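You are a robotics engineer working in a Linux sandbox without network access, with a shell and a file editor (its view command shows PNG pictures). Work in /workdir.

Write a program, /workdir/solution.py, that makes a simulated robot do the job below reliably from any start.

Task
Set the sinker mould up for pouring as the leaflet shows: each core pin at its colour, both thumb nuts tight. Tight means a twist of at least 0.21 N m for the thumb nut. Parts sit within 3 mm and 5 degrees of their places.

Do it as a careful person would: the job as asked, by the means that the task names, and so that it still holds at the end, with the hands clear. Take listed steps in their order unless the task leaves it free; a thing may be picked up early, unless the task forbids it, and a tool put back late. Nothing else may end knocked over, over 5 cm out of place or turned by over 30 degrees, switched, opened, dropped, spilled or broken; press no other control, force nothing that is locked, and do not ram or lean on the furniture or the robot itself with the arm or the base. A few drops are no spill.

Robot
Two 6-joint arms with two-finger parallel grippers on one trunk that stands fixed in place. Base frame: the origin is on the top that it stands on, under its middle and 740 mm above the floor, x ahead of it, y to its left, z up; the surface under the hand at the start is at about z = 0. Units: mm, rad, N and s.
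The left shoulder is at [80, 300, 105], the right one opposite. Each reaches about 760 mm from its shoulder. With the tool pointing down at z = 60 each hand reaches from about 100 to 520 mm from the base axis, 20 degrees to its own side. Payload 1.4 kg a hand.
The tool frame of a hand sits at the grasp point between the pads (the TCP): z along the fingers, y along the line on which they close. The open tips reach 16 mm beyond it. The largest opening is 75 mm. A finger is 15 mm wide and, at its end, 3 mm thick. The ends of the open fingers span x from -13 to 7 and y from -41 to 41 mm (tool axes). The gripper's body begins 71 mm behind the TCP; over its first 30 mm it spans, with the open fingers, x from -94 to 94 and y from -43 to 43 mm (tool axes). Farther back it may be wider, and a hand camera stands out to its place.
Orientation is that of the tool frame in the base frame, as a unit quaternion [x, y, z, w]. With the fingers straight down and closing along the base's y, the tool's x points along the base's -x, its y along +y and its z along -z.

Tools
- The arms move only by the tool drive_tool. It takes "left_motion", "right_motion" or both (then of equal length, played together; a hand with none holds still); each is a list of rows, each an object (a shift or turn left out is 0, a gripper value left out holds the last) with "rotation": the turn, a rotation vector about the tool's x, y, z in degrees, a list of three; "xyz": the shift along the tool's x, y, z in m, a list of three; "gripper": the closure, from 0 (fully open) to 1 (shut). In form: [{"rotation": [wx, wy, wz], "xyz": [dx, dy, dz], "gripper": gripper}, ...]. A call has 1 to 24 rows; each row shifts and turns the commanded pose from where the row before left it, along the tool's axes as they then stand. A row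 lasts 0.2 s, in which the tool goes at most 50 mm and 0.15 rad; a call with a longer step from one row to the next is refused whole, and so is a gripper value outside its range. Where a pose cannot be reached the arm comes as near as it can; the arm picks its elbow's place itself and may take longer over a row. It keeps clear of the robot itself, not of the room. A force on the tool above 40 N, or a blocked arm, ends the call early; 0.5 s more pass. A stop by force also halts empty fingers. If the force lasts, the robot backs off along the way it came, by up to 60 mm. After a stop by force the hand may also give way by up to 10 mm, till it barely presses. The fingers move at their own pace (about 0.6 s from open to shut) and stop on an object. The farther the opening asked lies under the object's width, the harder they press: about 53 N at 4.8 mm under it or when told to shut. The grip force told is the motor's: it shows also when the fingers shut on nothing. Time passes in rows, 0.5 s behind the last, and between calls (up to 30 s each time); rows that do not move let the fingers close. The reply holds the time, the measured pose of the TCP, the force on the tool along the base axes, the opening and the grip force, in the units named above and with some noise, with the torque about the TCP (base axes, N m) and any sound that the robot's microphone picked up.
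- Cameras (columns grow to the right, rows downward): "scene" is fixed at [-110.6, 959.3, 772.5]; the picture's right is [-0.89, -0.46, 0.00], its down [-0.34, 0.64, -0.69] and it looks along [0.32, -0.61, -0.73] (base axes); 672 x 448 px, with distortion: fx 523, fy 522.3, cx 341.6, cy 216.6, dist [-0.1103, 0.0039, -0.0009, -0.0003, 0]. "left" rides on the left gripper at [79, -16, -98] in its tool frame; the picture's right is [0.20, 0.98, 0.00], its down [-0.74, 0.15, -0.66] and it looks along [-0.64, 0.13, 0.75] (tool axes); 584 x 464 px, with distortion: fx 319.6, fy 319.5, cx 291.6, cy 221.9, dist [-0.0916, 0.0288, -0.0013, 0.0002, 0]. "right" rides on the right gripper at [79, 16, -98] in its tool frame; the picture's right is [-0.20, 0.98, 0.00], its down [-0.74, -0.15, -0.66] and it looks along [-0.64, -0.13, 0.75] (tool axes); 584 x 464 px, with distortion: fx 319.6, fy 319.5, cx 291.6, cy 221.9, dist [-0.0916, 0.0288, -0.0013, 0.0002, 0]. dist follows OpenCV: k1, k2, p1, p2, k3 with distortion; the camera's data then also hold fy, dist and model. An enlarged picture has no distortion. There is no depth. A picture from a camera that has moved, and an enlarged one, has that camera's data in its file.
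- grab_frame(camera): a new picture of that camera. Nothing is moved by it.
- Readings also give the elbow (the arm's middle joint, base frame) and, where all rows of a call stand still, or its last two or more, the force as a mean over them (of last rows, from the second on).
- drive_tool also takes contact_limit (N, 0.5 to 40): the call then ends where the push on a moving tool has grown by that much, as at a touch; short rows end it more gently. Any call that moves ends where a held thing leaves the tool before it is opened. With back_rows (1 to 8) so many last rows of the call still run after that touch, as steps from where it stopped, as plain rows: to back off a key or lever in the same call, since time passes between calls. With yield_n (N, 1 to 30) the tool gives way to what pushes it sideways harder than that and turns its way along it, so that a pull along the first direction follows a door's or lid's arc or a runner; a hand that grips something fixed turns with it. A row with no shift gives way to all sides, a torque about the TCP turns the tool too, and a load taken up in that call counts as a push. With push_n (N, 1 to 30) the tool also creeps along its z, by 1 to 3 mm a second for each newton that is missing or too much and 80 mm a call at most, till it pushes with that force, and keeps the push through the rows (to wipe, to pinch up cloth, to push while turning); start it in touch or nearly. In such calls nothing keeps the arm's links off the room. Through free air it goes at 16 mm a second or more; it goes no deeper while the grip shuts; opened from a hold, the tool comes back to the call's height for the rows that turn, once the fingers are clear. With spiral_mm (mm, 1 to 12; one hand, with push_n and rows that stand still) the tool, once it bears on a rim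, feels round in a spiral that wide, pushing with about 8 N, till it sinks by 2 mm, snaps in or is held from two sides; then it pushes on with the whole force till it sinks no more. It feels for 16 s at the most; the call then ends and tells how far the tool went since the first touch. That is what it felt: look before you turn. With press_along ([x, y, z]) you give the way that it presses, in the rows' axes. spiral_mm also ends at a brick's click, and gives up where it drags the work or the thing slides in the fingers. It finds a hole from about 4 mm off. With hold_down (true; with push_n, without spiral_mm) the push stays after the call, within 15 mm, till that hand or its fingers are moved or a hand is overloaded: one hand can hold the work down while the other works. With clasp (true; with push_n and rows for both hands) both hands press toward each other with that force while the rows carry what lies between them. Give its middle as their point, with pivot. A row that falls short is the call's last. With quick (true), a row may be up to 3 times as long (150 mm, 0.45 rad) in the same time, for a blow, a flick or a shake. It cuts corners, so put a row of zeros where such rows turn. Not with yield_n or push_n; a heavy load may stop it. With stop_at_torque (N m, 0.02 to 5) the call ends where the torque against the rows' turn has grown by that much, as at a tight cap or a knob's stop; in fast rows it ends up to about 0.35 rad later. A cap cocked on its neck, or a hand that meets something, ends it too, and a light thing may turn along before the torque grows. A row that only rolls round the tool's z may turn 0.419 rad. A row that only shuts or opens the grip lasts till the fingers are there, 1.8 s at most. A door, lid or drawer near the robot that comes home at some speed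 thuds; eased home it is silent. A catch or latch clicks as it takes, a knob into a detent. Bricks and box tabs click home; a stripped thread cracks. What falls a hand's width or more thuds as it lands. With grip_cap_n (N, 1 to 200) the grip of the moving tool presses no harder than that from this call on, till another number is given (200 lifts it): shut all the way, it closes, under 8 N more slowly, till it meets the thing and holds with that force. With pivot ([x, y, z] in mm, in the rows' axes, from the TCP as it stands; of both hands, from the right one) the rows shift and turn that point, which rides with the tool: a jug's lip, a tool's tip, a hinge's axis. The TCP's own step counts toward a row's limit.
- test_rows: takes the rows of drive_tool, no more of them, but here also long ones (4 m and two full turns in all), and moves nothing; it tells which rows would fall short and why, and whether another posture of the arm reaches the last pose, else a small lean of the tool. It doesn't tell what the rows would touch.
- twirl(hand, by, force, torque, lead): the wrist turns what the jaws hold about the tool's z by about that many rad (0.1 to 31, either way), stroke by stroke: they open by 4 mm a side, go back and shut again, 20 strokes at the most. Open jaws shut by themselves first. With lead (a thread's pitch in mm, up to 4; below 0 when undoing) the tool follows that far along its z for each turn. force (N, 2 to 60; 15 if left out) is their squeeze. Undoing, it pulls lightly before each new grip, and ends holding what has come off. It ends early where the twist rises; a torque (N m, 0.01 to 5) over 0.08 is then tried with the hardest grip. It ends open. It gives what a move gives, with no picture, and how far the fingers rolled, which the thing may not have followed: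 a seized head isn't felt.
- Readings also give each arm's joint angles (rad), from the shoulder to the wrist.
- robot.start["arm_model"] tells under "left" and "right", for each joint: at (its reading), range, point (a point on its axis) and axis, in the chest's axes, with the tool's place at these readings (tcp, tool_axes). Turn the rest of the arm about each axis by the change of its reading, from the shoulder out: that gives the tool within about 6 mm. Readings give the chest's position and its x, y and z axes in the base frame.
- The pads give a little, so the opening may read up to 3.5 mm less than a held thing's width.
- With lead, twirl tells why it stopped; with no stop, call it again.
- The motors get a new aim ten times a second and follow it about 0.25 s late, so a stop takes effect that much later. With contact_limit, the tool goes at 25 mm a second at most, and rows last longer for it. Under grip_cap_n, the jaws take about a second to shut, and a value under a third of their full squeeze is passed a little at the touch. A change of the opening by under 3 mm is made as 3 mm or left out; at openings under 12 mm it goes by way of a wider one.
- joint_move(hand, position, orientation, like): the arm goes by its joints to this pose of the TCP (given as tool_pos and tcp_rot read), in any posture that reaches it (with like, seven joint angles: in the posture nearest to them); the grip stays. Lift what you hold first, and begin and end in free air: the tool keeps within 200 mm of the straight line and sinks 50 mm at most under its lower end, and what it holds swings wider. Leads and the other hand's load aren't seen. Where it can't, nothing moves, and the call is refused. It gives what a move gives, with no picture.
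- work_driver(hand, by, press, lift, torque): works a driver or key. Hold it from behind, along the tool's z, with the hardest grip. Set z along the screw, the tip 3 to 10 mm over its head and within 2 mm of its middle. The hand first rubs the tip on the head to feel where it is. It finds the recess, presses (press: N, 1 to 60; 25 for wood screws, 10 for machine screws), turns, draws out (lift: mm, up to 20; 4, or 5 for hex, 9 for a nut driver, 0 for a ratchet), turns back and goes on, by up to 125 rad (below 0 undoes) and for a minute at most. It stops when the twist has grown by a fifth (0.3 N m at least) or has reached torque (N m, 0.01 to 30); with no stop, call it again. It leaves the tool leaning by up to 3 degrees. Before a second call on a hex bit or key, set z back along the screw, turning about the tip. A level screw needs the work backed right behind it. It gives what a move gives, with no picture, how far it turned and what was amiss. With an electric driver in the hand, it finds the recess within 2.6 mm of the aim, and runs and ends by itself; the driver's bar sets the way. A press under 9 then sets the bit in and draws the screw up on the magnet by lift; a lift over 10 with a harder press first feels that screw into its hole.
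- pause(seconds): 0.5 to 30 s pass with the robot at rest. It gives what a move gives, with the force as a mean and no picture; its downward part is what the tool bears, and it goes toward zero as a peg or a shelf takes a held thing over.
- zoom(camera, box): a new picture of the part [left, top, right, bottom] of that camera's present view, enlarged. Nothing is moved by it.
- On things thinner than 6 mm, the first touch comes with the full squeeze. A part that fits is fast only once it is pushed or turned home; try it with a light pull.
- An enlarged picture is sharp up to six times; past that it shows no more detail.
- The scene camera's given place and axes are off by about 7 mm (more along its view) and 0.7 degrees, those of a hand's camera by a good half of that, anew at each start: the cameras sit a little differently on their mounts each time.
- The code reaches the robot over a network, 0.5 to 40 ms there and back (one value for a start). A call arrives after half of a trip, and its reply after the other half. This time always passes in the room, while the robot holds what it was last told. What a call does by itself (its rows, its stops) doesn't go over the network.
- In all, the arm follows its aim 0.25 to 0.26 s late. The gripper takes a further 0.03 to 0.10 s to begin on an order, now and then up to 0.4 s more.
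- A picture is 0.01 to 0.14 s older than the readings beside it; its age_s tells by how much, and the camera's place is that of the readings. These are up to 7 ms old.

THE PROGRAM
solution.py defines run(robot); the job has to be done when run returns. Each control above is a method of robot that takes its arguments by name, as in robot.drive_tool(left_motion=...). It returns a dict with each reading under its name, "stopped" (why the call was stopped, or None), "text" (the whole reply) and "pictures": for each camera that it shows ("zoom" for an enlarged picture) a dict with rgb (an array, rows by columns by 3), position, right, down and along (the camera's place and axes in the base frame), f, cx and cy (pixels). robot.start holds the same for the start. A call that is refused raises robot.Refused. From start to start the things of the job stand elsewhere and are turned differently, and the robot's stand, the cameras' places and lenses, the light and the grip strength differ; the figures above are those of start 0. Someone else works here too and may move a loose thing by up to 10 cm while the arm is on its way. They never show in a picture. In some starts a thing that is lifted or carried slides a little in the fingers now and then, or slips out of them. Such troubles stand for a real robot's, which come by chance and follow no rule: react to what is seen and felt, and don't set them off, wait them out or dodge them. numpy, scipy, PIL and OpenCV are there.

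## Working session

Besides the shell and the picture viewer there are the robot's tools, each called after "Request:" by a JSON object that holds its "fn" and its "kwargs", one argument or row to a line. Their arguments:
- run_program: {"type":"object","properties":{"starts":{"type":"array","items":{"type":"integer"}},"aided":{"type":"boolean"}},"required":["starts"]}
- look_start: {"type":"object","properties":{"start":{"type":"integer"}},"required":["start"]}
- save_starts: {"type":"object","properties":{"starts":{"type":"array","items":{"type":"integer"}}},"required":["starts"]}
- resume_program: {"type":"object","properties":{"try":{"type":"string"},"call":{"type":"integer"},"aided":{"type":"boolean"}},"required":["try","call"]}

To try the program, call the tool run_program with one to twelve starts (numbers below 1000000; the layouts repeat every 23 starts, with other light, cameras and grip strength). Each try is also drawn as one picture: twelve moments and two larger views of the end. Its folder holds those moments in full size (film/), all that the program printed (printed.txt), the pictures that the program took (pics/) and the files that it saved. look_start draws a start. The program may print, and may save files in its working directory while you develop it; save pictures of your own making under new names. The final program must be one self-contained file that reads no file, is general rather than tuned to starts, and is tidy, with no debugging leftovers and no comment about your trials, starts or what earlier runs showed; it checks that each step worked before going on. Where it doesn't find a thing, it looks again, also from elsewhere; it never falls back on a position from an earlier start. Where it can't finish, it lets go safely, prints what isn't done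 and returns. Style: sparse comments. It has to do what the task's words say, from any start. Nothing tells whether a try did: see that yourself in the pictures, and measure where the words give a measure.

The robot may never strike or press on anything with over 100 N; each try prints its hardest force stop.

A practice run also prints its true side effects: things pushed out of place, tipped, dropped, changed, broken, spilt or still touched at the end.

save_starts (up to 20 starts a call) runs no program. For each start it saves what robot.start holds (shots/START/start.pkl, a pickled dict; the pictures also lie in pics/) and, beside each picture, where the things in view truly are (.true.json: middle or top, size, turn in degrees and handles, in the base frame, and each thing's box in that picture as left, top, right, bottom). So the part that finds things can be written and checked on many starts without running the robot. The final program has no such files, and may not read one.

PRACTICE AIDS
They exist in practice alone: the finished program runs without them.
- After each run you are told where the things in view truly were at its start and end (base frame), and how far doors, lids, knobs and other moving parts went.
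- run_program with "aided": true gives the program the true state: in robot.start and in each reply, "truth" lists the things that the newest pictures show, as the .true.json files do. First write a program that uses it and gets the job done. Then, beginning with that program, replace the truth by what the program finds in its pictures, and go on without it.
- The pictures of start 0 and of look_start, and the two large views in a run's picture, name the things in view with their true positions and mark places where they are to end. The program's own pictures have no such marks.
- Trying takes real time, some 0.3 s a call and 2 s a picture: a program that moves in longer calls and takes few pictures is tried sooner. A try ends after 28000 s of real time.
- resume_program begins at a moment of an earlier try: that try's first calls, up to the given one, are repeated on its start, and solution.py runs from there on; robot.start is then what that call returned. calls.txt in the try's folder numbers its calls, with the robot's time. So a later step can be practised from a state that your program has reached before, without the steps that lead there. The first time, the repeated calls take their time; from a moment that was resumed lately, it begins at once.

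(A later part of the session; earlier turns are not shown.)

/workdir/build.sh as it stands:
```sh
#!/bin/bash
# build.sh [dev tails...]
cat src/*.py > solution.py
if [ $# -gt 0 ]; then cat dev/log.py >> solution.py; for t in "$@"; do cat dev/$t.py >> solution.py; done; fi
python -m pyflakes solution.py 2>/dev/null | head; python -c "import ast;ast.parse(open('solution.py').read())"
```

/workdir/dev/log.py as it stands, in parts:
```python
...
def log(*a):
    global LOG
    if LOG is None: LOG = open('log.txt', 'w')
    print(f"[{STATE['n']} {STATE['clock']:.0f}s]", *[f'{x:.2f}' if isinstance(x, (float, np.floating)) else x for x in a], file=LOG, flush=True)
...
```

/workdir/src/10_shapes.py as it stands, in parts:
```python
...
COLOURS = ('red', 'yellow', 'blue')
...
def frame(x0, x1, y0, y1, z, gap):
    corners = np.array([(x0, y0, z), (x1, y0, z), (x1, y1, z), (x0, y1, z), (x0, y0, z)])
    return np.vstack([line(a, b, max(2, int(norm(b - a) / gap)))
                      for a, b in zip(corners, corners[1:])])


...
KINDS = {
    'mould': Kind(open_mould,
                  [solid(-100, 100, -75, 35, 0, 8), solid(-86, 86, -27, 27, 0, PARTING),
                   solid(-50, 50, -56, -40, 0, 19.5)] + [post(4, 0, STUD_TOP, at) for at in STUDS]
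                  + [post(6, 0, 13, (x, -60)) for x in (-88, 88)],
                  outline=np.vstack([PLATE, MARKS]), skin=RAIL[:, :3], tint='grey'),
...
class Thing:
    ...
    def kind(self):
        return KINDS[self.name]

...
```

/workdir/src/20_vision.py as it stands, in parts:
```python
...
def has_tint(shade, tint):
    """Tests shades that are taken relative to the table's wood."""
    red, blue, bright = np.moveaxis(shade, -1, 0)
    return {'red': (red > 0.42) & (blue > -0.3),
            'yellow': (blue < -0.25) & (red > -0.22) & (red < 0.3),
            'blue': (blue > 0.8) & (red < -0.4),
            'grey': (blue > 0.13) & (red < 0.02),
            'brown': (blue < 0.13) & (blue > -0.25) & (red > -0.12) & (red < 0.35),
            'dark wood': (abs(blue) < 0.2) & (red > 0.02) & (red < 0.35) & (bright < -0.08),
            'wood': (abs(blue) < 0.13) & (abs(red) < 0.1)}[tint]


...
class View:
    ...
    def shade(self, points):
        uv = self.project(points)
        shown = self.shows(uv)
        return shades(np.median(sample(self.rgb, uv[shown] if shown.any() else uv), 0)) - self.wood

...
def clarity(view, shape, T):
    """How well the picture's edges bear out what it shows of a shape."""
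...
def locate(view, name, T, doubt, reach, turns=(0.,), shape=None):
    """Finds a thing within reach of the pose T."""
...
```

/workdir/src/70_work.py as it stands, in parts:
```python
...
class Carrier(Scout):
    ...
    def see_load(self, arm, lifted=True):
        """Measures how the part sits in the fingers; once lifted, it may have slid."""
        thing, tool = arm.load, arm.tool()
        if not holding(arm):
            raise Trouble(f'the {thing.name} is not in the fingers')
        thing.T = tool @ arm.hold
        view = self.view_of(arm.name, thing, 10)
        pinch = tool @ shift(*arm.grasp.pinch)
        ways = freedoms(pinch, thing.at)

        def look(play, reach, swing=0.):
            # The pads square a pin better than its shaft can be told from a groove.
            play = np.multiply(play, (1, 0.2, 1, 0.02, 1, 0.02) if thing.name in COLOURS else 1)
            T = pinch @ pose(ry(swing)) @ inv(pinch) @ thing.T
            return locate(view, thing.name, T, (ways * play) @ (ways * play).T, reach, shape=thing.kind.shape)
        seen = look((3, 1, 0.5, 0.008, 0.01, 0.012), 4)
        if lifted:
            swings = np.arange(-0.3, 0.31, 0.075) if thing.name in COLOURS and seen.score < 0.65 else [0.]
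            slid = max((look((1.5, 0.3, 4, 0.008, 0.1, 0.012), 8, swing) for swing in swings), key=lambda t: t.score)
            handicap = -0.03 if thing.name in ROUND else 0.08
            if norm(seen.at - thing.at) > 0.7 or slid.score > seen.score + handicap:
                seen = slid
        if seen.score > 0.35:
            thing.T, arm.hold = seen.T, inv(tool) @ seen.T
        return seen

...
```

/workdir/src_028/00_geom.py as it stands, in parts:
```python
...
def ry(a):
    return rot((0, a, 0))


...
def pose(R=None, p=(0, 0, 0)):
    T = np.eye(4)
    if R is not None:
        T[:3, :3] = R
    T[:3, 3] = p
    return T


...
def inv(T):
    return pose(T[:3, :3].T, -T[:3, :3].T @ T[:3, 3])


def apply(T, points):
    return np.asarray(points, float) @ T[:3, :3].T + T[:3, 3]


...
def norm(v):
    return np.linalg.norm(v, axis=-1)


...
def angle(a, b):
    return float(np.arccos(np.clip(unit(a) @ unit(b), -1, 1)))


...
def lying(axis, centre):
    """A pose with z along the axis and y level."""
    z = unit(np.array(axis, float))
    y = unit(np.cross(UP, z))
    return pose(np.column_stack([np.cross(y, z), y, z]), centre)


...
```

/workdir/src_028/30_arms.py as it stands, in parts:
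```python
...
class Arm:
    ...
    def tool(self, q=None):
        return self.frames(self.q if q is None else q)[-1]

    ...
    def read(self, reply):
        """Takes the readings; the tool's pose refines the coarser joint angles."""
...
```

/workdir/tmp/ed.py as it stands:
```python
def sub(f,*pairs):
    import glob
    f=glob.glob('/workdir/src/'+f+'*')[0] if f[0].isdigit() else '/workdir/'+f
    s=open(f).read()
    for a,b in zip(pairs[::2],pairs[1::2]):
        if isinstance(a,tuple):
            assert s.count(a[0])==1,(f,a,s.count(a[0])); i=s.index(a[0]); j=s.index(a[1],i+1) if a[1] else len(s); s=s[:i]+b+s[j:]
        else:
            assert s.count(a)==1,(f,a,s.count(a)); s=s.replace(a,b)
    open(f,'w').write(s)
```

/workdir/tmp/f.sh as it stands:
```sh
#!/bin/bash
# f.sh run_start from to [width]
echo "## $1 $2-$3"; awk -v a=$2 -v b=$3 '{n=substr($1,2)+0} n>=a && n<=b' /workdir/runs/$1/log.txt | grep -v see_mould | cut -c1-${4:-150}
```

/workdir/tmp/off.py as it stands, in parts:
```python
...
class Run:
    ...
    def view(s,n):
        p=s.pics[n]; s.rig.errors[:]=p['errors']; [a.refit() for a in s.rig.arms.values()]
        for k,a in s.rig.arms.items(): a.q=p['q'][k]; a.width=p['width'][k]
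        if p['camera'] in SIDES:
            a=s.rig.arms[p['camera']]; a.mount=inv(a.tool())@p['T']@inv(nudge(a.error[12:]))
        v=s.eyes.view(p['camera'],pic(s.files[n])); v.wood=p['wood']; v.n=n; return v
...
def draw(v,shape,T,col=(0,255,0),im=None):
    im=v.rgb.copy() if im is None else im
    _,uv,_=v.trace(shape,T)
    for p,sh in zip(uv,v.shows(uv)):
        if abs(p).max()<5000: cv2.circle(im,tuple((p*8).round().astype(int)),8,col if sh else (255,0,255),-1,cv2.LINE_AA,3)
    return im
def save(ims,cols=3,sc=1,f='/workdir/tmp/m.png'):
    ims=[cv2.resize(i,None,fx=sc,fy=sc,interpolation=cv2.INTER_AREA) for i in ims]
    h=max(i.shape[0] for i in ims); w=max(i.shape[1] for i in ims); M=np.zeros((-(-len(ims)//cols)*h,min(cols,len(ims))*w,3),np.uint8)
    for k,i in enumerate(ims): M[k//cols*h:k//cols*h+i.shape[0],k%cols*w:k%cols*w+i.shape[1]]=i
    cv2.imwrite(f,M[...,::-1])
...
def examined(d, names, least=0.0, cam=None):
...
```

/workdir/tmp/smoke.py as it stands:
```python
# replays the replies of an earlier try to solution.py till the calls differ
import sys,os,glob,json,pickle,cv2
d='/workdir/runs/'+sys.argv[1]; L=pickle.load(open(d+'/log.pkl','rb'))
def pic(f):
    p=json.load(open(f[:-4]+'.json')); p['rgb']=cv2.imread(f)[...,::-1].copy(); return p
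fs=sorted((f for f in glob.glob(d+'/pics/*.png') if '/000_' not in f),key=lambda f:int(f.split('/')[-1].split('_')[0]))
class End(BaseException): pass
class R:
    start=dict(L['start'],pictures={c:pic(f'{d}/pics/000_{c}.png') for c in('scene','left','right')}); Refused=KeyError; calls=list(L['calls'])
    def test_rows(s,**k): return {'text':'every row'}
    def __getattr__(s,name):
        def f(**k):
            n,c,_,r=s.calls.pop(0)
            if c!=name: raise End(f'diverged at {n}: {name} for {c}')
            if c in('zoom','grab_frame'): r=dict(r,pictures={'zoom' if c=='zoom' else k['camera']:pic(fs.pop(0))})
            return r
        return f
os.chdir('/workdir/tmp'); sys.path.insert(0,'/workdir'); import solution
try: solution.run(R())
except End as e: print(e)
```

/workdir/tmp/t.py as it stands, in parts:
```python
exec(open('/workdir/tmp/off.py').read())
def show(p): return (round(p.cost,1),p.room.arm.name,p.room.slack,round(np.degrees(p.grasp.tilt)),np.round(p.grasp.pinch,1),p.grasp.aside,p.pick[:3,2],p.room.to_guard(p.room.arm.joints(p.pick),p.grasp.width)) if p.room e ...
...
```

View /workdir/tmp/m.png

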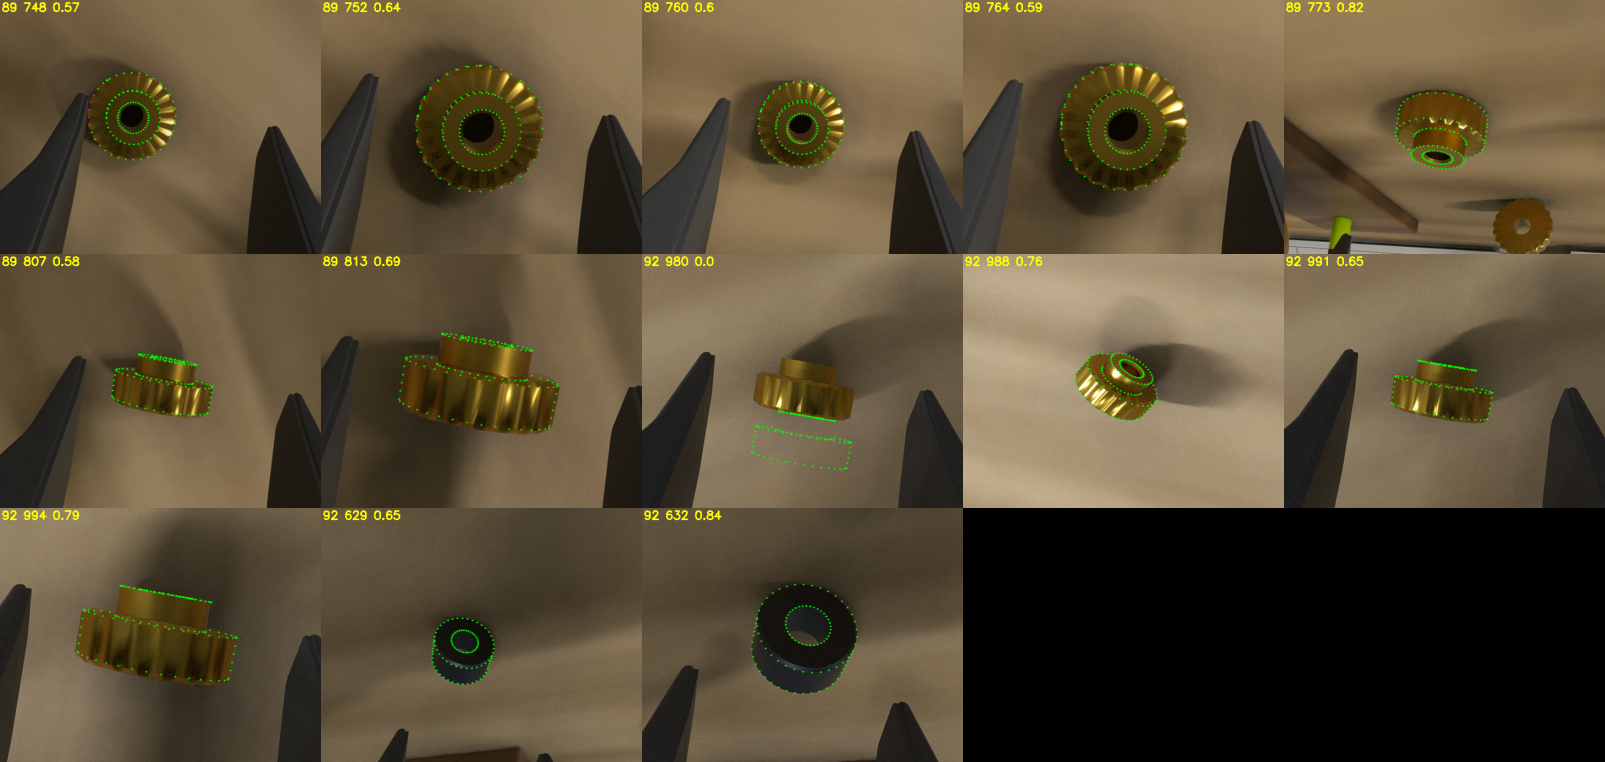

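```bash
cd /workdir && rm -rf src_029 && cp -r src src_029; for d in runs/028_start*; do case $d in *86|*89) continue;; esac; echo "## $d $(tail -1 $d/log.txt)"; grep -E "TROUBLE in (install|insert|tighten|push|put)|STOPPED|LOSE|LOOK_FOR|PUSH_HOME|SOUND|TEST_ROWS|REFUSED" $d/log.txt | grep -v "torque" | cut -c1-150; done
```

```text
## runs/028_start79 [1050 1584s] real 1760.53 cpu 125.53
[142 194s] TROUBLE in insert the dowel is not at its place
[373 524s] TROUBLE in install the yellow is not in the fingers
[376 528s] LOSE yellow[332.  294.8 102.5] z[0.   0.99 0.13] s0.71
[1011 1538s] STOPPED drive_tool stopped in row 15 (left hand): the held thing left the tool; the commanded pose is now the measured one
## runs/028_start80 [898 1288s] real 1503.64 cpu 82.61
[146 195s] TROUBLE in insert the dowel is not at its place
## runs/028_start81 [878 1251s] real 1530.70 cpu 109.11
[144 179s] TROUBLE in insert the dowel is not at its place
[372 472s] LOSE spacer[245.  213.5   5. ] z[0.   0.01 1.  ] s0.84
## runs/028_start82 [884 1298s] real 1523.51 cpu 94.78
[168 214s] TROUBLE in insert the dowel is not at its place
## runs/028_start83 [1099 1556s] real 1820.31 cpu 156.03
[234 292s] LOOK_FOR red
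## runs/028_start84 [1015 1465s] real 1718.85 cpu 127.64
[226 290s] LOSE blue[134.5 464.8   6.8] z[-0.94  0.34  0.02] s0.69
[239 307s] LOSE blue[133.9 464.8   6.8] z[-0.94  0.33  0.02] s0.71
[254 325s] LOSE blue[134.  464.9   6.8] z[-0.94  0.33  0.02] s0.71
## runs/028_start85 [918 1337s] real 1581.93 cpu 79.27
## runs/028_start87 [846 1268s] real 1521.37 cpu 102.34
## runs/028_start88 [1114 1601s] real 1880.57 cpu 213.55
[391 510s] LOSE blue[258.2 259.1   6.6] z[1.   0.08 0.01] s0.84
[460 597s] LOSE blue[258.2 259.    6.6] z[1.   0.08 0.01] s0.83
[503 654s] TROUBLE in insert something holds the hand up
[505 656s] TROUBLE in install something holds the hand up
[507 658s] TROUBLE in put_aside there is no way to set the blue down
[509 664s] TROUBLE in put_aside there is no way to set the blue down
[511 669s] TROUBLE in put_aside there is no way to set the blue down
## runs/028_start91 [1007 1451s] real 1781.33 cpu 154.47
```

```bash
cd /workdir && tmp/f.sh 028_start88 378 392 175 | grep -v "examine .* dowel"; tmp/f.sh 028_start88 450 560 175 | grep -v "examine .* \(dowel\|spacer\|nut\)"; tmp/f.sh 028_start84 218 275 175 | grep -v "examine .* \(dowel\|spacer\|nut\)"
```

```text
## 028_start88 378-392
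[380 488s] placed red 0.70 [ 0.23 -0.81  0.24  0.69  0.01  0.75]
[380 488s] DONE
[380 488s] ===== ['yellow', 'blue']
[380 488s] plan blue[258.  259.4   6.5] z[1.   0.08 0.  ] s0.84 [ 33. -45.  26.] left 21.22 slack 0 grasp [  0. 110.  18.   0.] z [ 0.34  0.03 -0.94] q [ 0.23 -0.37  2.55  0.6
[382 498s] go right [ 259. -297.  265.] [-0.   -0.46  1.61  1.39  1.57 -0.  ] err [-0.7  0.1 -1.5]
[384 501s] go left [255. 259.  60.] [ 0.23 -0.41  2.4   0.82  1.66  0.27] err [ 1.4  0.2 -1.9]
[385 501s] examine left blue[258.  259.4   6.5] z[1.   0.08 0.  ] s0.84 -> blue[258.2 259.1   6.6] z[1.   0.08 0.01] s0.67
[388 506s]   glide z 34.36 miss [0.66 0.3  0.15] ()  F [-0.5, -0.3, -1.0]
[389 506s] examine left blue[258.2 259.1   6.6] z[1.   0.08 0.01] s0.84 -> blue[258.3 259.3   6.6] z[1.   0.08 0.01] s0.00
[391 510s] LOSE blue[258.2 259.1   6.6] z[1.   0.08 0.01] s0.84
## 028_start88 450-560
[451 585s] go left [253. 258.  62.] [ 0.24 -0.42  2.4   0.83  1.66  0.27] err [-0.6 -0.8 -0.3]
[452 585s] examine left blue[257.9 258.8   6.5] z[1.   0.08 0.  ] s0.83 -> blue[258.2 259.    6.6] z[1.   0.08 0.01] s0.68
[455 591s]   glide z 34.38 miss [-1.15  0.7  -0.61] ()  F [-1.1, -1.1, 0.3]
[457 594s]   glide z 34.38 miss [ 0.68 -0.35  0.53] ()  F [0.8, 0.0, -0.2]
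[458 594s] examine left blue[258.2 259.    6.6] z[1.   0.08 0.01] s0.83 -> blue[258.2 259.    6.6] z[1.   0.08 0.01] s0.00
[460 597s] LOSE blue[258.2 259.    6.6] z[1.   0.08 0.01] s0.83
[462 601s] go left [210. 226. 247.] [-0.03 -0.63  1.84  1.48  1.31  1.04] err [-0.4  1.6 -0.6]
[465 601s] examine left blue[257.3 258.9   6.4] z[1.   0.09 0.  ] s0.74 -> blue[257.  259.1   6.6] z[1.   0.08 0.  ] s0.84
[466 601s] plan blue[257.  259.1   6.6] z[1.   0.08 0.  ] s0.84 [ 33. -45.  26.] left 6.79 slack 1 grasp [-10.  80.   8.   0.] z [-0.17 -0.01 -0.99] q [0.13 0.13 2.18 1.01 1.5
[468 610s] go left [247. 258.  60.] [0.13 0.06 2.07 1.18 1.51 0.19] err [-1.8 -0.3 -2.9]
[469 610s] examine left blue[257.  259.1   6.6] z[1.   0.08 0.  ] s0.84 -> blue[256.1 258.9   6.5] z[1.   0.07 0.  ] s0.81
[472 616s]   glide z 34.83 miss [ 0.59 -0.34 -0.72] ()  F [0.5, -0.2, 0.4]
[473 616s] examine left blue[256.1 258.9   6.5] z[1.   0.07 0.  ] s0.84 -> blue[256.6 259.5   6.5] z[1.   0.08 0.  ] s0.77
[475 621s]   glide z 17.84 miss [-0.85 -0.39 -0.97] (0.1,)  F [0.3, 0.2, -1.2]
[478 624s] load 0.38 w 11.90 [-10.2    0.06   8.98] [-0.985, -0.0, -0.17]
[482 630s] go left [176.  76.  66.] [0.86 0.15 1.94 1.16 1.41 0.82] err [-0.8 -0.5 -1.9]
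[485 632s] load 0.43 w 11.90 [-10.19   0.05   8.93] [-0.985, -0.0, -0.172]
[488 636s]   glide z 41.40 miss [ 0.48 -0.87 -0.37] ()  F [0.1, -0.3, 0.0]
[490 639s]   glide z 41.40 miss [-1.13  0.47 -0.65] ()  F [-0.7, 0.4, -0.7]
[492 643s]   glide z 41.40 miss [-0.49  0.59  0.16] ()  F [-0.6, 1.0, 0.1]
[495 646s]   glide z 36.79 miss [ 0.46 -0.49 -0.4 ] (0.05, 0.015) 1.50 F [0.1, -0.3, 0.6]
[496 646s] load 0.53 w 11.90 [-0.04  0.06  6.84] [-0.87, 0.0, -0.493]
[498 646s] load 0.55 w 11.90 [-0.05  0.    6.85] [-0.87, 0.0, -0.493]
[503 654s]   glide z 36.67 miss [-5.14  0.2   8.59] ()  F [0.6, -0.4, 3.4]
[503 654s] TROUBLE in insert something holds the hand up
[505 656s] TROUBLE in install something holds the hand up
[505 656s] MISHAP free_hands
[507 658s] LAY blue [256.63 259.55   6.52] [1.   0.08 0.  ]
[507 658s] TROUBLE in put_aside there is no way to set the blue down
[509 664s] LAY blue [256.63 259.55   6.52] [1.   0.08 0.  ]
[509 664s] TROUBLE in put_aside there is no way to set the blue down
[511 669s] LAY blue [256.63 259.55   6.52] [1.   0.08 0.  ]
[511 669s] TROUBLE in put_aside there is no way to set the blue down
[520 686s] ===== ['blue']
[520 686s] plan blue[176.3  77.8  33. ] z[1.   0.   0.02] s0.84 [ 33. -45.  26.] left 2.77 slack 0 grasp [   0. -100.   18.    0.] z [ 0.19 -0.04 -0.98] q [ 1.38 -0.16  2.33  
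[524 694s] go left [173.  78.  89.] [ 1.38 -0.21  2.19  1.08  1.72 -1.79] err [-0.8  0.2 -0.6]
[525 694s] examine left blue[176.3  77.8  33. ] z[1.   0.   0.02] s0.84 -> blue[185.4  75.   26.5] z[ 1.   -0.02  0.03] s0.66
[527 700s]   glide z 54.75 miss [-0.31 -0.35  0.25] ()  F [-0.8, 0.0, -0.6]
[528 700s] examine left blue[185.4  75.   26.5] z[ 1.   -0.02  0.03] s0.84 -> blue[187.3  75.5  27.2] z[ 1.   -0.01  0.08] s0.65
[530 706s]   glide z 38.33 miss [-0.03 -0.45  0.22] (0.1,)  F [0.8, -1.6, 0.1]
[533 709s] load 0.49 w 11.90 [-1.34 -0.28 11.96] [0.983, 0.0, 0.186]
[537 714s] go left [185.  79.  67.] [ 1.33 -0.15  2.22  1.01  1.72 -1.84] err [ 0.1  2.5 -1.9]
[540 715s] load 0.58 w 11.90 [-2.44 -0.2  12.78] [0.97, 0.0, 0.242]
[543 720s]   glide z 43.17 miss [-0.59  0.36 -0.35] ()  F [0.1, 0.1, 0.2]
[545 723s]   glide z 43.17 miss [-0.51  0.43 -0.24] ()  F [-0.4, 0.0, -0.5]
[547 727s]   glide z 43.17 miss [ 0.89  1.07 -0.34] ()  F [-0.8, 1.5, -0.4]
[550 730s]   glide z 38.65 miss [ 0.05 -0.1  -0.51] (0.05, 0.015) 1.50 F [-0.9, -0.7, 0.6]
[551 730s] load 0.54 w 11.90 [-2.52 -0.01 12.89] [0.972, 0.0, 0.235]
[558 735s] placed blue 0.70 [ 0.67  0.3  -0.17  0.76  0.    0.22]
[558 735s] DONE
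[558 735s] ===== ['top']
## 028_start84 218-275
[220 282s] go left [137. 467.  64.] [-1.4  -0.33  2.32  1.11  1.6   1.42] err [0.1 1.2 0.6]
[221 282s] examine left blue[136.6 465.5   6.8] z[-0.94  0.33  0.02] s0.69 -> blue[134.5 464.8   6.8] z[-0.94  0.34  0.02] s0.56
[223 287s]   glide z 35.34 miss [0.49 0.85 0.59] ()  F [0.6, 0.4, -0.6]
[224 287s] examine left blue[134.5 464.8   6.8] z[-0.94  0.34  0.02] s0.69 -> blue[134.5 464.3   6.7] z[-0.94  0.34  0.02] s0.00
[226 290s] LOSE blue[134.5 464.8   6.8] z[-0.94  0.34  0.02] s0.69
[228 293s] go left [211. 437. 237.] [-1.02 -0.52  1.79  1.41  1.53  1.32] err [-1.  -0.2  1.9]
[231 293s] examine left blue[136.  464.6   5.7] z[-0.94  0.34  0.02] s0.80 -> blue[136.1 464.2   6.7] z[-0.94  0.34  0.01] s0.71
[231 293s] plan blue[136.1 464.2   6.7] z[-0.94  0.34  0.01] s0.71 [ 33. -45.  26.] left 3.50 slack 0 grasp [ 0. 90. 18.  0.] z [-0.01  0.   -1.  ] q [-1.41 -0.28  2.48  0.9  
[233 299s] go left [134. 464.  64.] [-1.42 -0.34  2.33  1.11  1.59  1.39] err [-1.8 -0.2  0.5]
[234 299s] examine left blue[136.1 464.2   6.7] z[-0.94  0.34  0.01] s0.71 -> blue[133.9 464.8   6.8] z[-0.94  0.33  0.02] s0.61
[236 304s]   glide z 35.34 miss [-0.43 -0.28  0.21] ()  F [-0.2, -0.3, 0.3]
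[237 304s] examine left blue[133.9 464.8   6.8] z[-0.94  0.33  0.02] s0.71 -> blue[133.9 464.7   6.8] z[-0.94  0.33  0.02] s0.00
[239 307s] LOSE blue[133.9 464.8   6.8] z[-0.94  0.33  0.02] s0.71
[242 311s] go left [210. 435. 236.] [-1.02 -0.53  1.8   1.41  1.53  1.32] err [-1.3 -1.6  0.4]
[245 311s] examine left blue[135.3 464.7   5.3] z[-0.94  0.34  0.03] s0.82 -> blue[135.6 464.1   6.7] z[-0.94  0.34  0.01] s0.71
[246 311s] plan blue[135.6 464.1   6.7] z[-0.94  0.34  0.01] s0.71 [ 33. -45.  26.] left 6.50 slack 0 grasp [ 0. 90. 18.  0.] z [-0.01  0.   -1.  ] q [-1.41 -0.28  2.48  0.9  
[248 317s] go left [136. 463.  63.] [-1.41 -0.33  2.33  1.11  1.59  1.39] err [-0.  -0.6 -0.5]
[249 317s] examine left blue[135.6 464.1   6.7] z[-0.94  0.34  0.01] s0.71 -> blue[134.  464.9   6.8] z[-0.94  0.33  0.02] s0.59
[251 322s]   glide z 35.34 miss [-0.08  0.84  0.13] ()  F [-0.3, 0.7, -0.4]
[252 322s] examine left blue[134.  464.9   6.8] z[-0.94  0.33  0.02] s0.71 -> blue[133.9 464.5   6.8] z[-0.95  0.32  0.02] s0.00
[254 325s] LOSE blue[134.  464.9   6.8] z[-0.94  0.33  0.02] s0.71
[256 328s] go left [211. 436. 235.] [-1.01 -0.52  1.8   1.4   1.53  1.32] err [-0.4 -0.9 -0.3]
[259 328s] examine left blue[135.6 464.8   5.1] z[-0.94  0.34  0.02] s0.79 -> blue[135.8 464.2   6.7] z[-0.94  0.34  0.01] s0.72
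[260 328s] plan blue[135.8 464.2   6.7] z[-0.94  0.34  0.01] s0.72 [ 33. -45.  26.] left 8.52 slack 0 grasp [  0. -90.  18.   0.] z [-0.01  0.   -1.  ] q [-0.93 -0.26  2.47  0
[264 341s] go left [135. 463.  62.] [-0.93 -0.31  2.32  1.1   1.59 -1.26] err [-0.7 -1.  -1.6]
[265 341s] examine left blue[135.8 464.2   6.7] z[-0.94  0.34  0.01] s0.72 -> blue[136.5 464.5   6.5] z[-0.94  0.34 -0.  ] s0.78
[267 346s]   glide z 35.03 miss [-0.64 -0.45 -0.67] ()  F [-0.8, 0.8, 0.0]
[268 346s] examine left blue[136.5 464.5   6.5] z[-0.94  0.34 -0.  ] s0.78 -> blue[136.2 464.5   6.6] z[-0.94  0.34 -0.  ] s0.80
[270 351s]   glide z 18.05 miss [1.1  0.16 0.03] (0.1,)  F [0.2, -0.4, 0.1]
[273 355s] load 0.74 w 11.80 [ 1.09  0.45 11.05] [1.0, -0.0, 0.001]
[275 357s] LAY blue [170.  160.    6.5] [-0.87 -0.5   0.  ]
```

```bash
cd /workdir && cat > tmp/t3.py <<'E'
exec(open('/workdir/tmp/off.py').read())
ims=[]; rows=[]
for d in sorted(glob.glob('runs/028_*')+glob.glob('runs/027_*')):
    for r,n,name,A,B,s in examined(d,COLOURS,0):
        if n in r.pics and (s>0.6 or norm(A[:3,3]-B[:3,3])<1.5):
            v=r.view(n); sh=v.shade(apply(B,KINDS[name].skin)); rows.append((name,sh,d[-2:],n,s))
            if (d[-2:],n) in (('88',389),('84',224)): ims.append(draw(v,KINDS[name].shape,B))
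for name,k,sg in (('blue',1,1),('blue',0,-1),('red',0,1),('red',1,1),('yellow',1,-1),('yellow',0,1),('yellow',0,-1)):
    R=sorted((r for r in rows if r[0]==name),key=lambda r:sg*r[1][k]); print(name,k,len(R),[(r[1].round(2).tolist(),r[2],r[3],r[4]) for r in R[:4]])
r=Run('runs/028_start88')
for l in open('runs/028_start88/log.txt'):
    m=re.match(r'\[(\d+) .*load (\S+) w \S+ \[(.*?)\] \[(.*?)\]',l)
    if m and int(m[1]) in (478,485,496,498,533,540):
        v=r.view(int(m[1])); tool=r.rig.arms['left'].tool(); T=lying(tool[:3,:3]@np.array(m[4].split(','),float),apply(tool,np.array(m[3].split(),float)))
        im=draw(v,KINDS['blue'].shape,T); cv2.putText(im,m[1]+' '+m[2],(3,20),0,0.7,(255,255,0),2); ims.append(im)
save(ims,4,0.7)
E
python tmp/t3.py | sed -E 's/(\.[0-9]{2})[0-9]+/\1/g'
```

```text
blue 1 99 [([-0.40, 0.87, -0.74], '84', 237, 0.0), ([-0.38, 0.89, -0.70], '84', 224, 0.0), ([-0.37, 0.89, -0.56], '88', 389, 0.0), ([-0.41, 0.89, -0.77], '84', 252, 0.0)]
blue 0 99 [([-0.37, 0.89, -0.56], '88', 389, 0.0), ([-0.37, 0.93, -0.46], '88', 458, 0.0), ([-0.38, 0.89, -0.70], '84', 224, 0.0), ([-0.40, 0.87, -0.74], '84', 237, 0.0)]
red 0 98 [([0.56, -0.05, -0.79], '69', 313, 0.76), ([0.56, -0.07, -0.72], '87', 227, 0.74), ([0.57, -0.14, -1.03], '88', 336, 0.49), ([0.61, -0.10, -0.69], '82', 298, 0.61)]
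red 1 98 [([0.92, -0.27, -0.20], '81', 53, 0.63), ([0.87, -0.25, -0.31], '72', 278, 0.86), ([0.91, -0.25, -0.23], '81', 69, 0.64), ([0.92, -0.25, -0.25], '81', 64, 0.62)]
yellow 1 106 [([0.0, -0.55, 0.25], '91', 73, 0.52), ([0.00, -0.57, -0.27], '67', 257, 0.6), ([0.05, -0.58, -0.38], '71', 306, 0.57), ([0.05, -0.60, -0.43], '81', 201, 0.64)]
yellow 0 106 [([0.0, -0.55, 0.25], '91', 73, 0.52), ([0.0, -0.98, 0.23], '75', 87, 0.77), ([0.0, -0.81, 0.25], '79', 386, 0.62), ([0.0, -0.93, 0.18], '78', 244, 0.82)]
yellow 0 106 [([0.07, -0.88, -0.37], '78', 247, 0.83), ([0.05, -0.85, -0.25], '88', 70, 0.88), ([0.05, -0.95, -0.20], '75', 260, 0.8), ([0.05, -0.92, -0.33], '84', 84, 0.81)]
```

View /workdir/tmp/m.png

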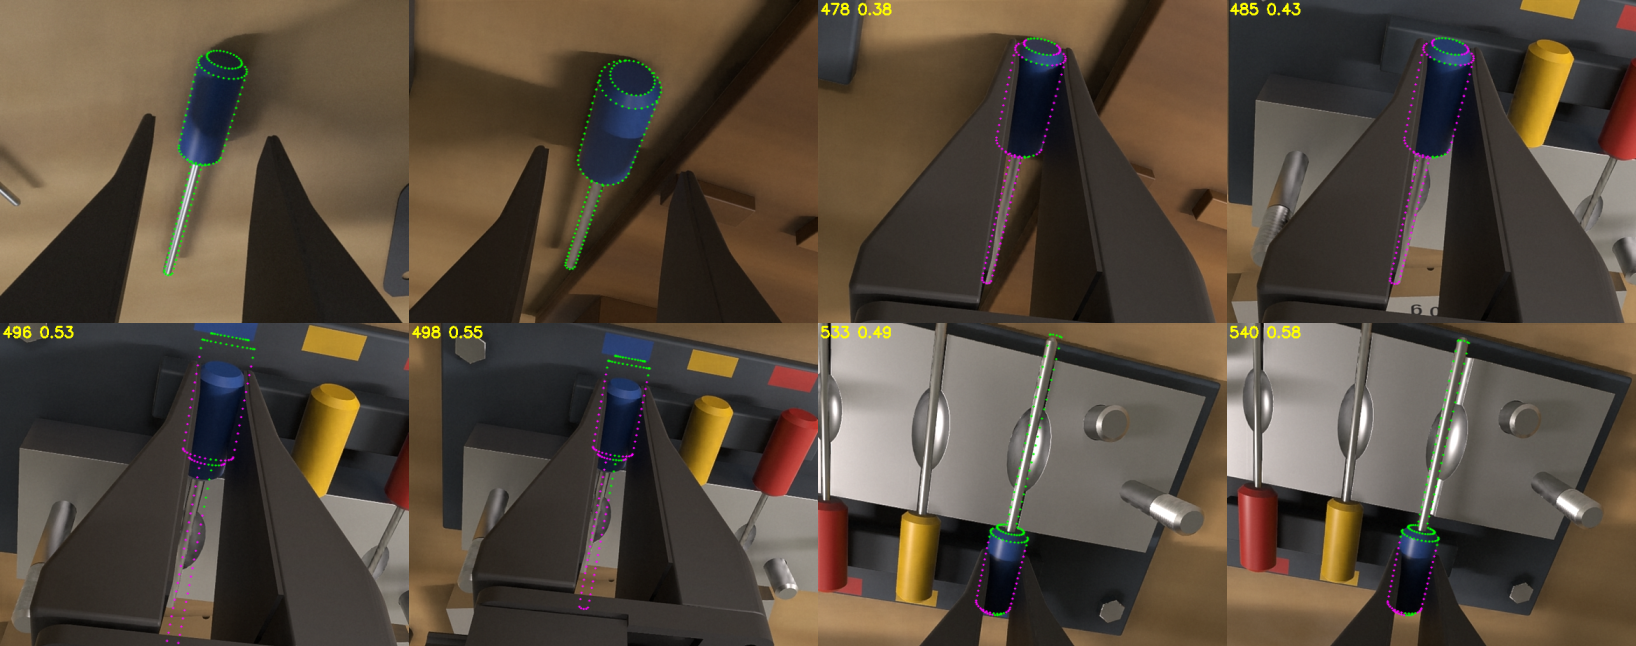

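```bash
cd /workdir && cat > tmp/t3.py <<'E'
exec(open('/workdir/tmp/off.py').read())
rows=[]; plate=[]
for d in sorted(glob.glob('runs/028_*')+glob.glob('runs/027_*')+glob.glob('runs/025_*')):
    r=Run(d); name=None; last=None; M=[t for t in r.things if t.name=='mould'][0].T; k=0
    for l in open(d+'/log.txt'):
        if m:=re.match(r'\[\d+ \S+ plan (\w+)',l): name=m[1]; last=None
        if (m:=re.match(r'\[(\d+) \S+ see_mould \w+ 0.[789]',l)) and k<8:
            k+=1; v=r.view(int(m[1])); plate.append(v.shade(apply(M,frame(58,78,-70,-35,8,3)[:,:3])))
        m=re.match(r'\[(\d+) .*load (\S+) w \S+ \[(.*?)\] \[(.*?)\]',l)
        if m and name in COLOURS and int(m[1]) in r.pics:
            v=r.view(int(m[1])); tool=r.rig.arms[v.camera].tool(); z=np.array(m[4].split(','),float); p=np.array(m[3].split(),float)
            mk=lambda z,p: lying(tool[:3,:3]@z,apply(tool,p))
            if last is not None:
                rows.append((round(norm(p-last[1]),1),round(np.degrees(angle(z,last[0])),1),d[5:8]+d[-2:],int(m[1]),float(m[2]),round(clarity(v,KINDS[name].shape,mk(z,p)),2),'old',round(clarity(v,KINDS[name].shape,mk(*last)),2)))
            last=(z,p)
rows.sort(reverse=True)
for x in rows[:16]: print(x)
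print(len(rows),np.percentile([x[5] for x in rows],(1,5,25,50)),np.percentile([x[4] for x in rows],(1,5,25,50)))
plate=np.array(plate); print(np.percentile(plate,(0,2,50,98,100),axis=0).T, np.percentile(plate[:,1]-plate[:,0],(50,90,98,100)))
E
python tmp/t3.py | sed 's/np.float64//g'
```

```text
((10.4), (19.6), '02888', 496, 0.53, (0.43), 'old', (0.94))
((7.4), (2.1), '02772', 297, 0.49, (0.63), 'old', (0.72))
((5.9), (3.2), '02560', 463, 0.38, (0.51), 'old', (0.5))
((4.7), (0.1), '02567', 312, 0.4, (0.52), 'old', (0.32))
((3.0), (0.1), '02560', 192, 0.39, (0.5), 'old', (0.24))
((2.6), (0.4), '02567', 286, 0.36, (0.51), 'old', (0.32))
((2.3), (1.8), '02767', 270, 0.6, (0.73), 'old', (0.71))
((1.5), (0.2), '02567', 274, 0.39, (0.52), 'old', (0.32))
((1.4), (3.3), '02888', 540, 0.58, (0.7), 'old', (0.56))
((1.2), (3.5), '02567', 262, 0.38, (0.49), 'old', (0.39))
((1.2), (0.1), '02568', 628, 0.74, (0.91), 'old', (0.81))
((1.1), (1.4), '02879', 332, 0.64, (0.71), 'old', (0.56))
((1.0), (0.5), '02563', 298, 0.82, (0.88), 'old', (0.82))
((0.9), (0.5), '02886', 263, 0.82, (0.9), 'old', (0.86))
((0.8), (0.2), '02886', 300, 0.72, (0.83), 'old', (0.8))
((0.7), (0.4), '02776', 248, 0.71, (0.82), 'old', (0.8))
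288 [0.34 0.51 0.87 0.92] [0.19 0.38 0.79 0.85]
[[-0.33 -0.31 -0.28 -0.22 -0.01]
 [ 0.02  0.5   0.57  0.61  0.63]
 [-1.03 -0.92 -0.48 -0.1   0.83]] [0.84 0.89 0.91 0.96]
```

```bash
cd /workdir && cat > tmp/e.py <<'E'
from ed import sub
sub('20',"(red > 0.42) & (blue > -0.3)","(red > 0.42) & (blue > -0.38)","(blue > 0.8) & (red < -0.4)","(blue > 0.72) & (red < -0.3)")
sub('70',
("        def look(play, reach, swing=0.):","        seen = look((3, 1"),
'''        def look(play, reach, swing=0.):
            # The pads square a pin better than its shaft can be told from a groove.
            play = np.multiply(play, (1, 0.2, 1, 0.02, 1, 0.02) if thing.name in COLOURS else 1)
            T = pinch @ pose(ry(swing)) @ inv(pinch) @ thing.T
            seen = locate(view, thing.name, T, (ways * play) @ (ways * play).T, reach, shape=thing.kind.shape)
            if thing.name in COLOURS and seen.score:
                # The fingers may hide most of a pin, so only what shows of it counts.
                seen.score = clarity(view, thing.kind.shape, seen.T) - 0.1
            return seen

''')
E
cd tmp && python e.py; cd ..; ./build.sh none && timeout 500 python tmp/smoke.py 028_start85 | tail -5
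```

```text
The mould is set up.
```

```bash
cd /workdir && ls && cat build.sh && wc -l src/* solution.py
```

```text
build.sh
dev
old
pics
runs
shots
solution.py
src
src_018
src_022
src_024
src_025
src_026
src_028
src_029
start0
tmp
#!/bin/bash
# build.sh [dev tails...]
cat src/*.py > solution.py
if [ $# -gt 0 ]; then cat dev/log.py >> solution.py; for t in "$@"; do cat dev/$t.py >> solution.py; done; fi
python -m pyflakes solution.py 2>/dev/null | head; python -c "import ast;ast.parse(open('solution.py').read())"
   145 src/00_geom.py
   351 src/10_shapes.py
   347 src/20_vision.py
   282 src/30_arms.py
   182 src/40_world.py
   385 src/50_eyes.py
   180 src/60_plan.py
   252 src/70_work.py
   376 src/80_job.py
  2604 solution.py
  5104 total
```

```bash
cd /workdir && ./build.sh none && timeout 500 python tmp/smoke.py 028_start85 2>&1 | tail -5; ls runs | tail -3
```

```text
The mould is set up.
029_start97
029_start98
029_start99
```

```bash
cd /workdir && ls runs | tail -5 && tail -c 300 solution.py
```

```text
029_start93
029_start94
029_start97
029_start98
029_start99
ding(s.tool()[:, 0])), STATE['last'][s.name + '_wrist_force'], np.degrees(s.aim - s.q)[5]))
after(Job, 'wring', lambda s, r, *a: log('wring', r))
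def run(robot):
    job = Job(Rec(robot))
    try: job.work(); extra(job)
    except Exception: log(traceback.format_exc()); print('CRASH')
    dump(job)
```

Request:
{"fn": "run_program", "kwargs": {
  "starts": [100,101,102,103,104,105,106,107,108,109,110,111]
}}

```text
start 100: the simulator could not run this start; take another

start 101: the simulator could not run this start; take another

start 102: the simulator could not run this start; take another

start 103: the simulator could not run this start; take another

start 104: the simulator could not run this start; take another

start 105: the simulator could not run this start; take another

start 106: the simulator could not run this start; take another

start 107: the simulator could not run this start; take another

start 108: the simulator could not run this start; take another

start 109: the simulator could not run this start; take another

start 110: the simulator could not run this start; take another

start 111: the simulator could not run this start; take another
```

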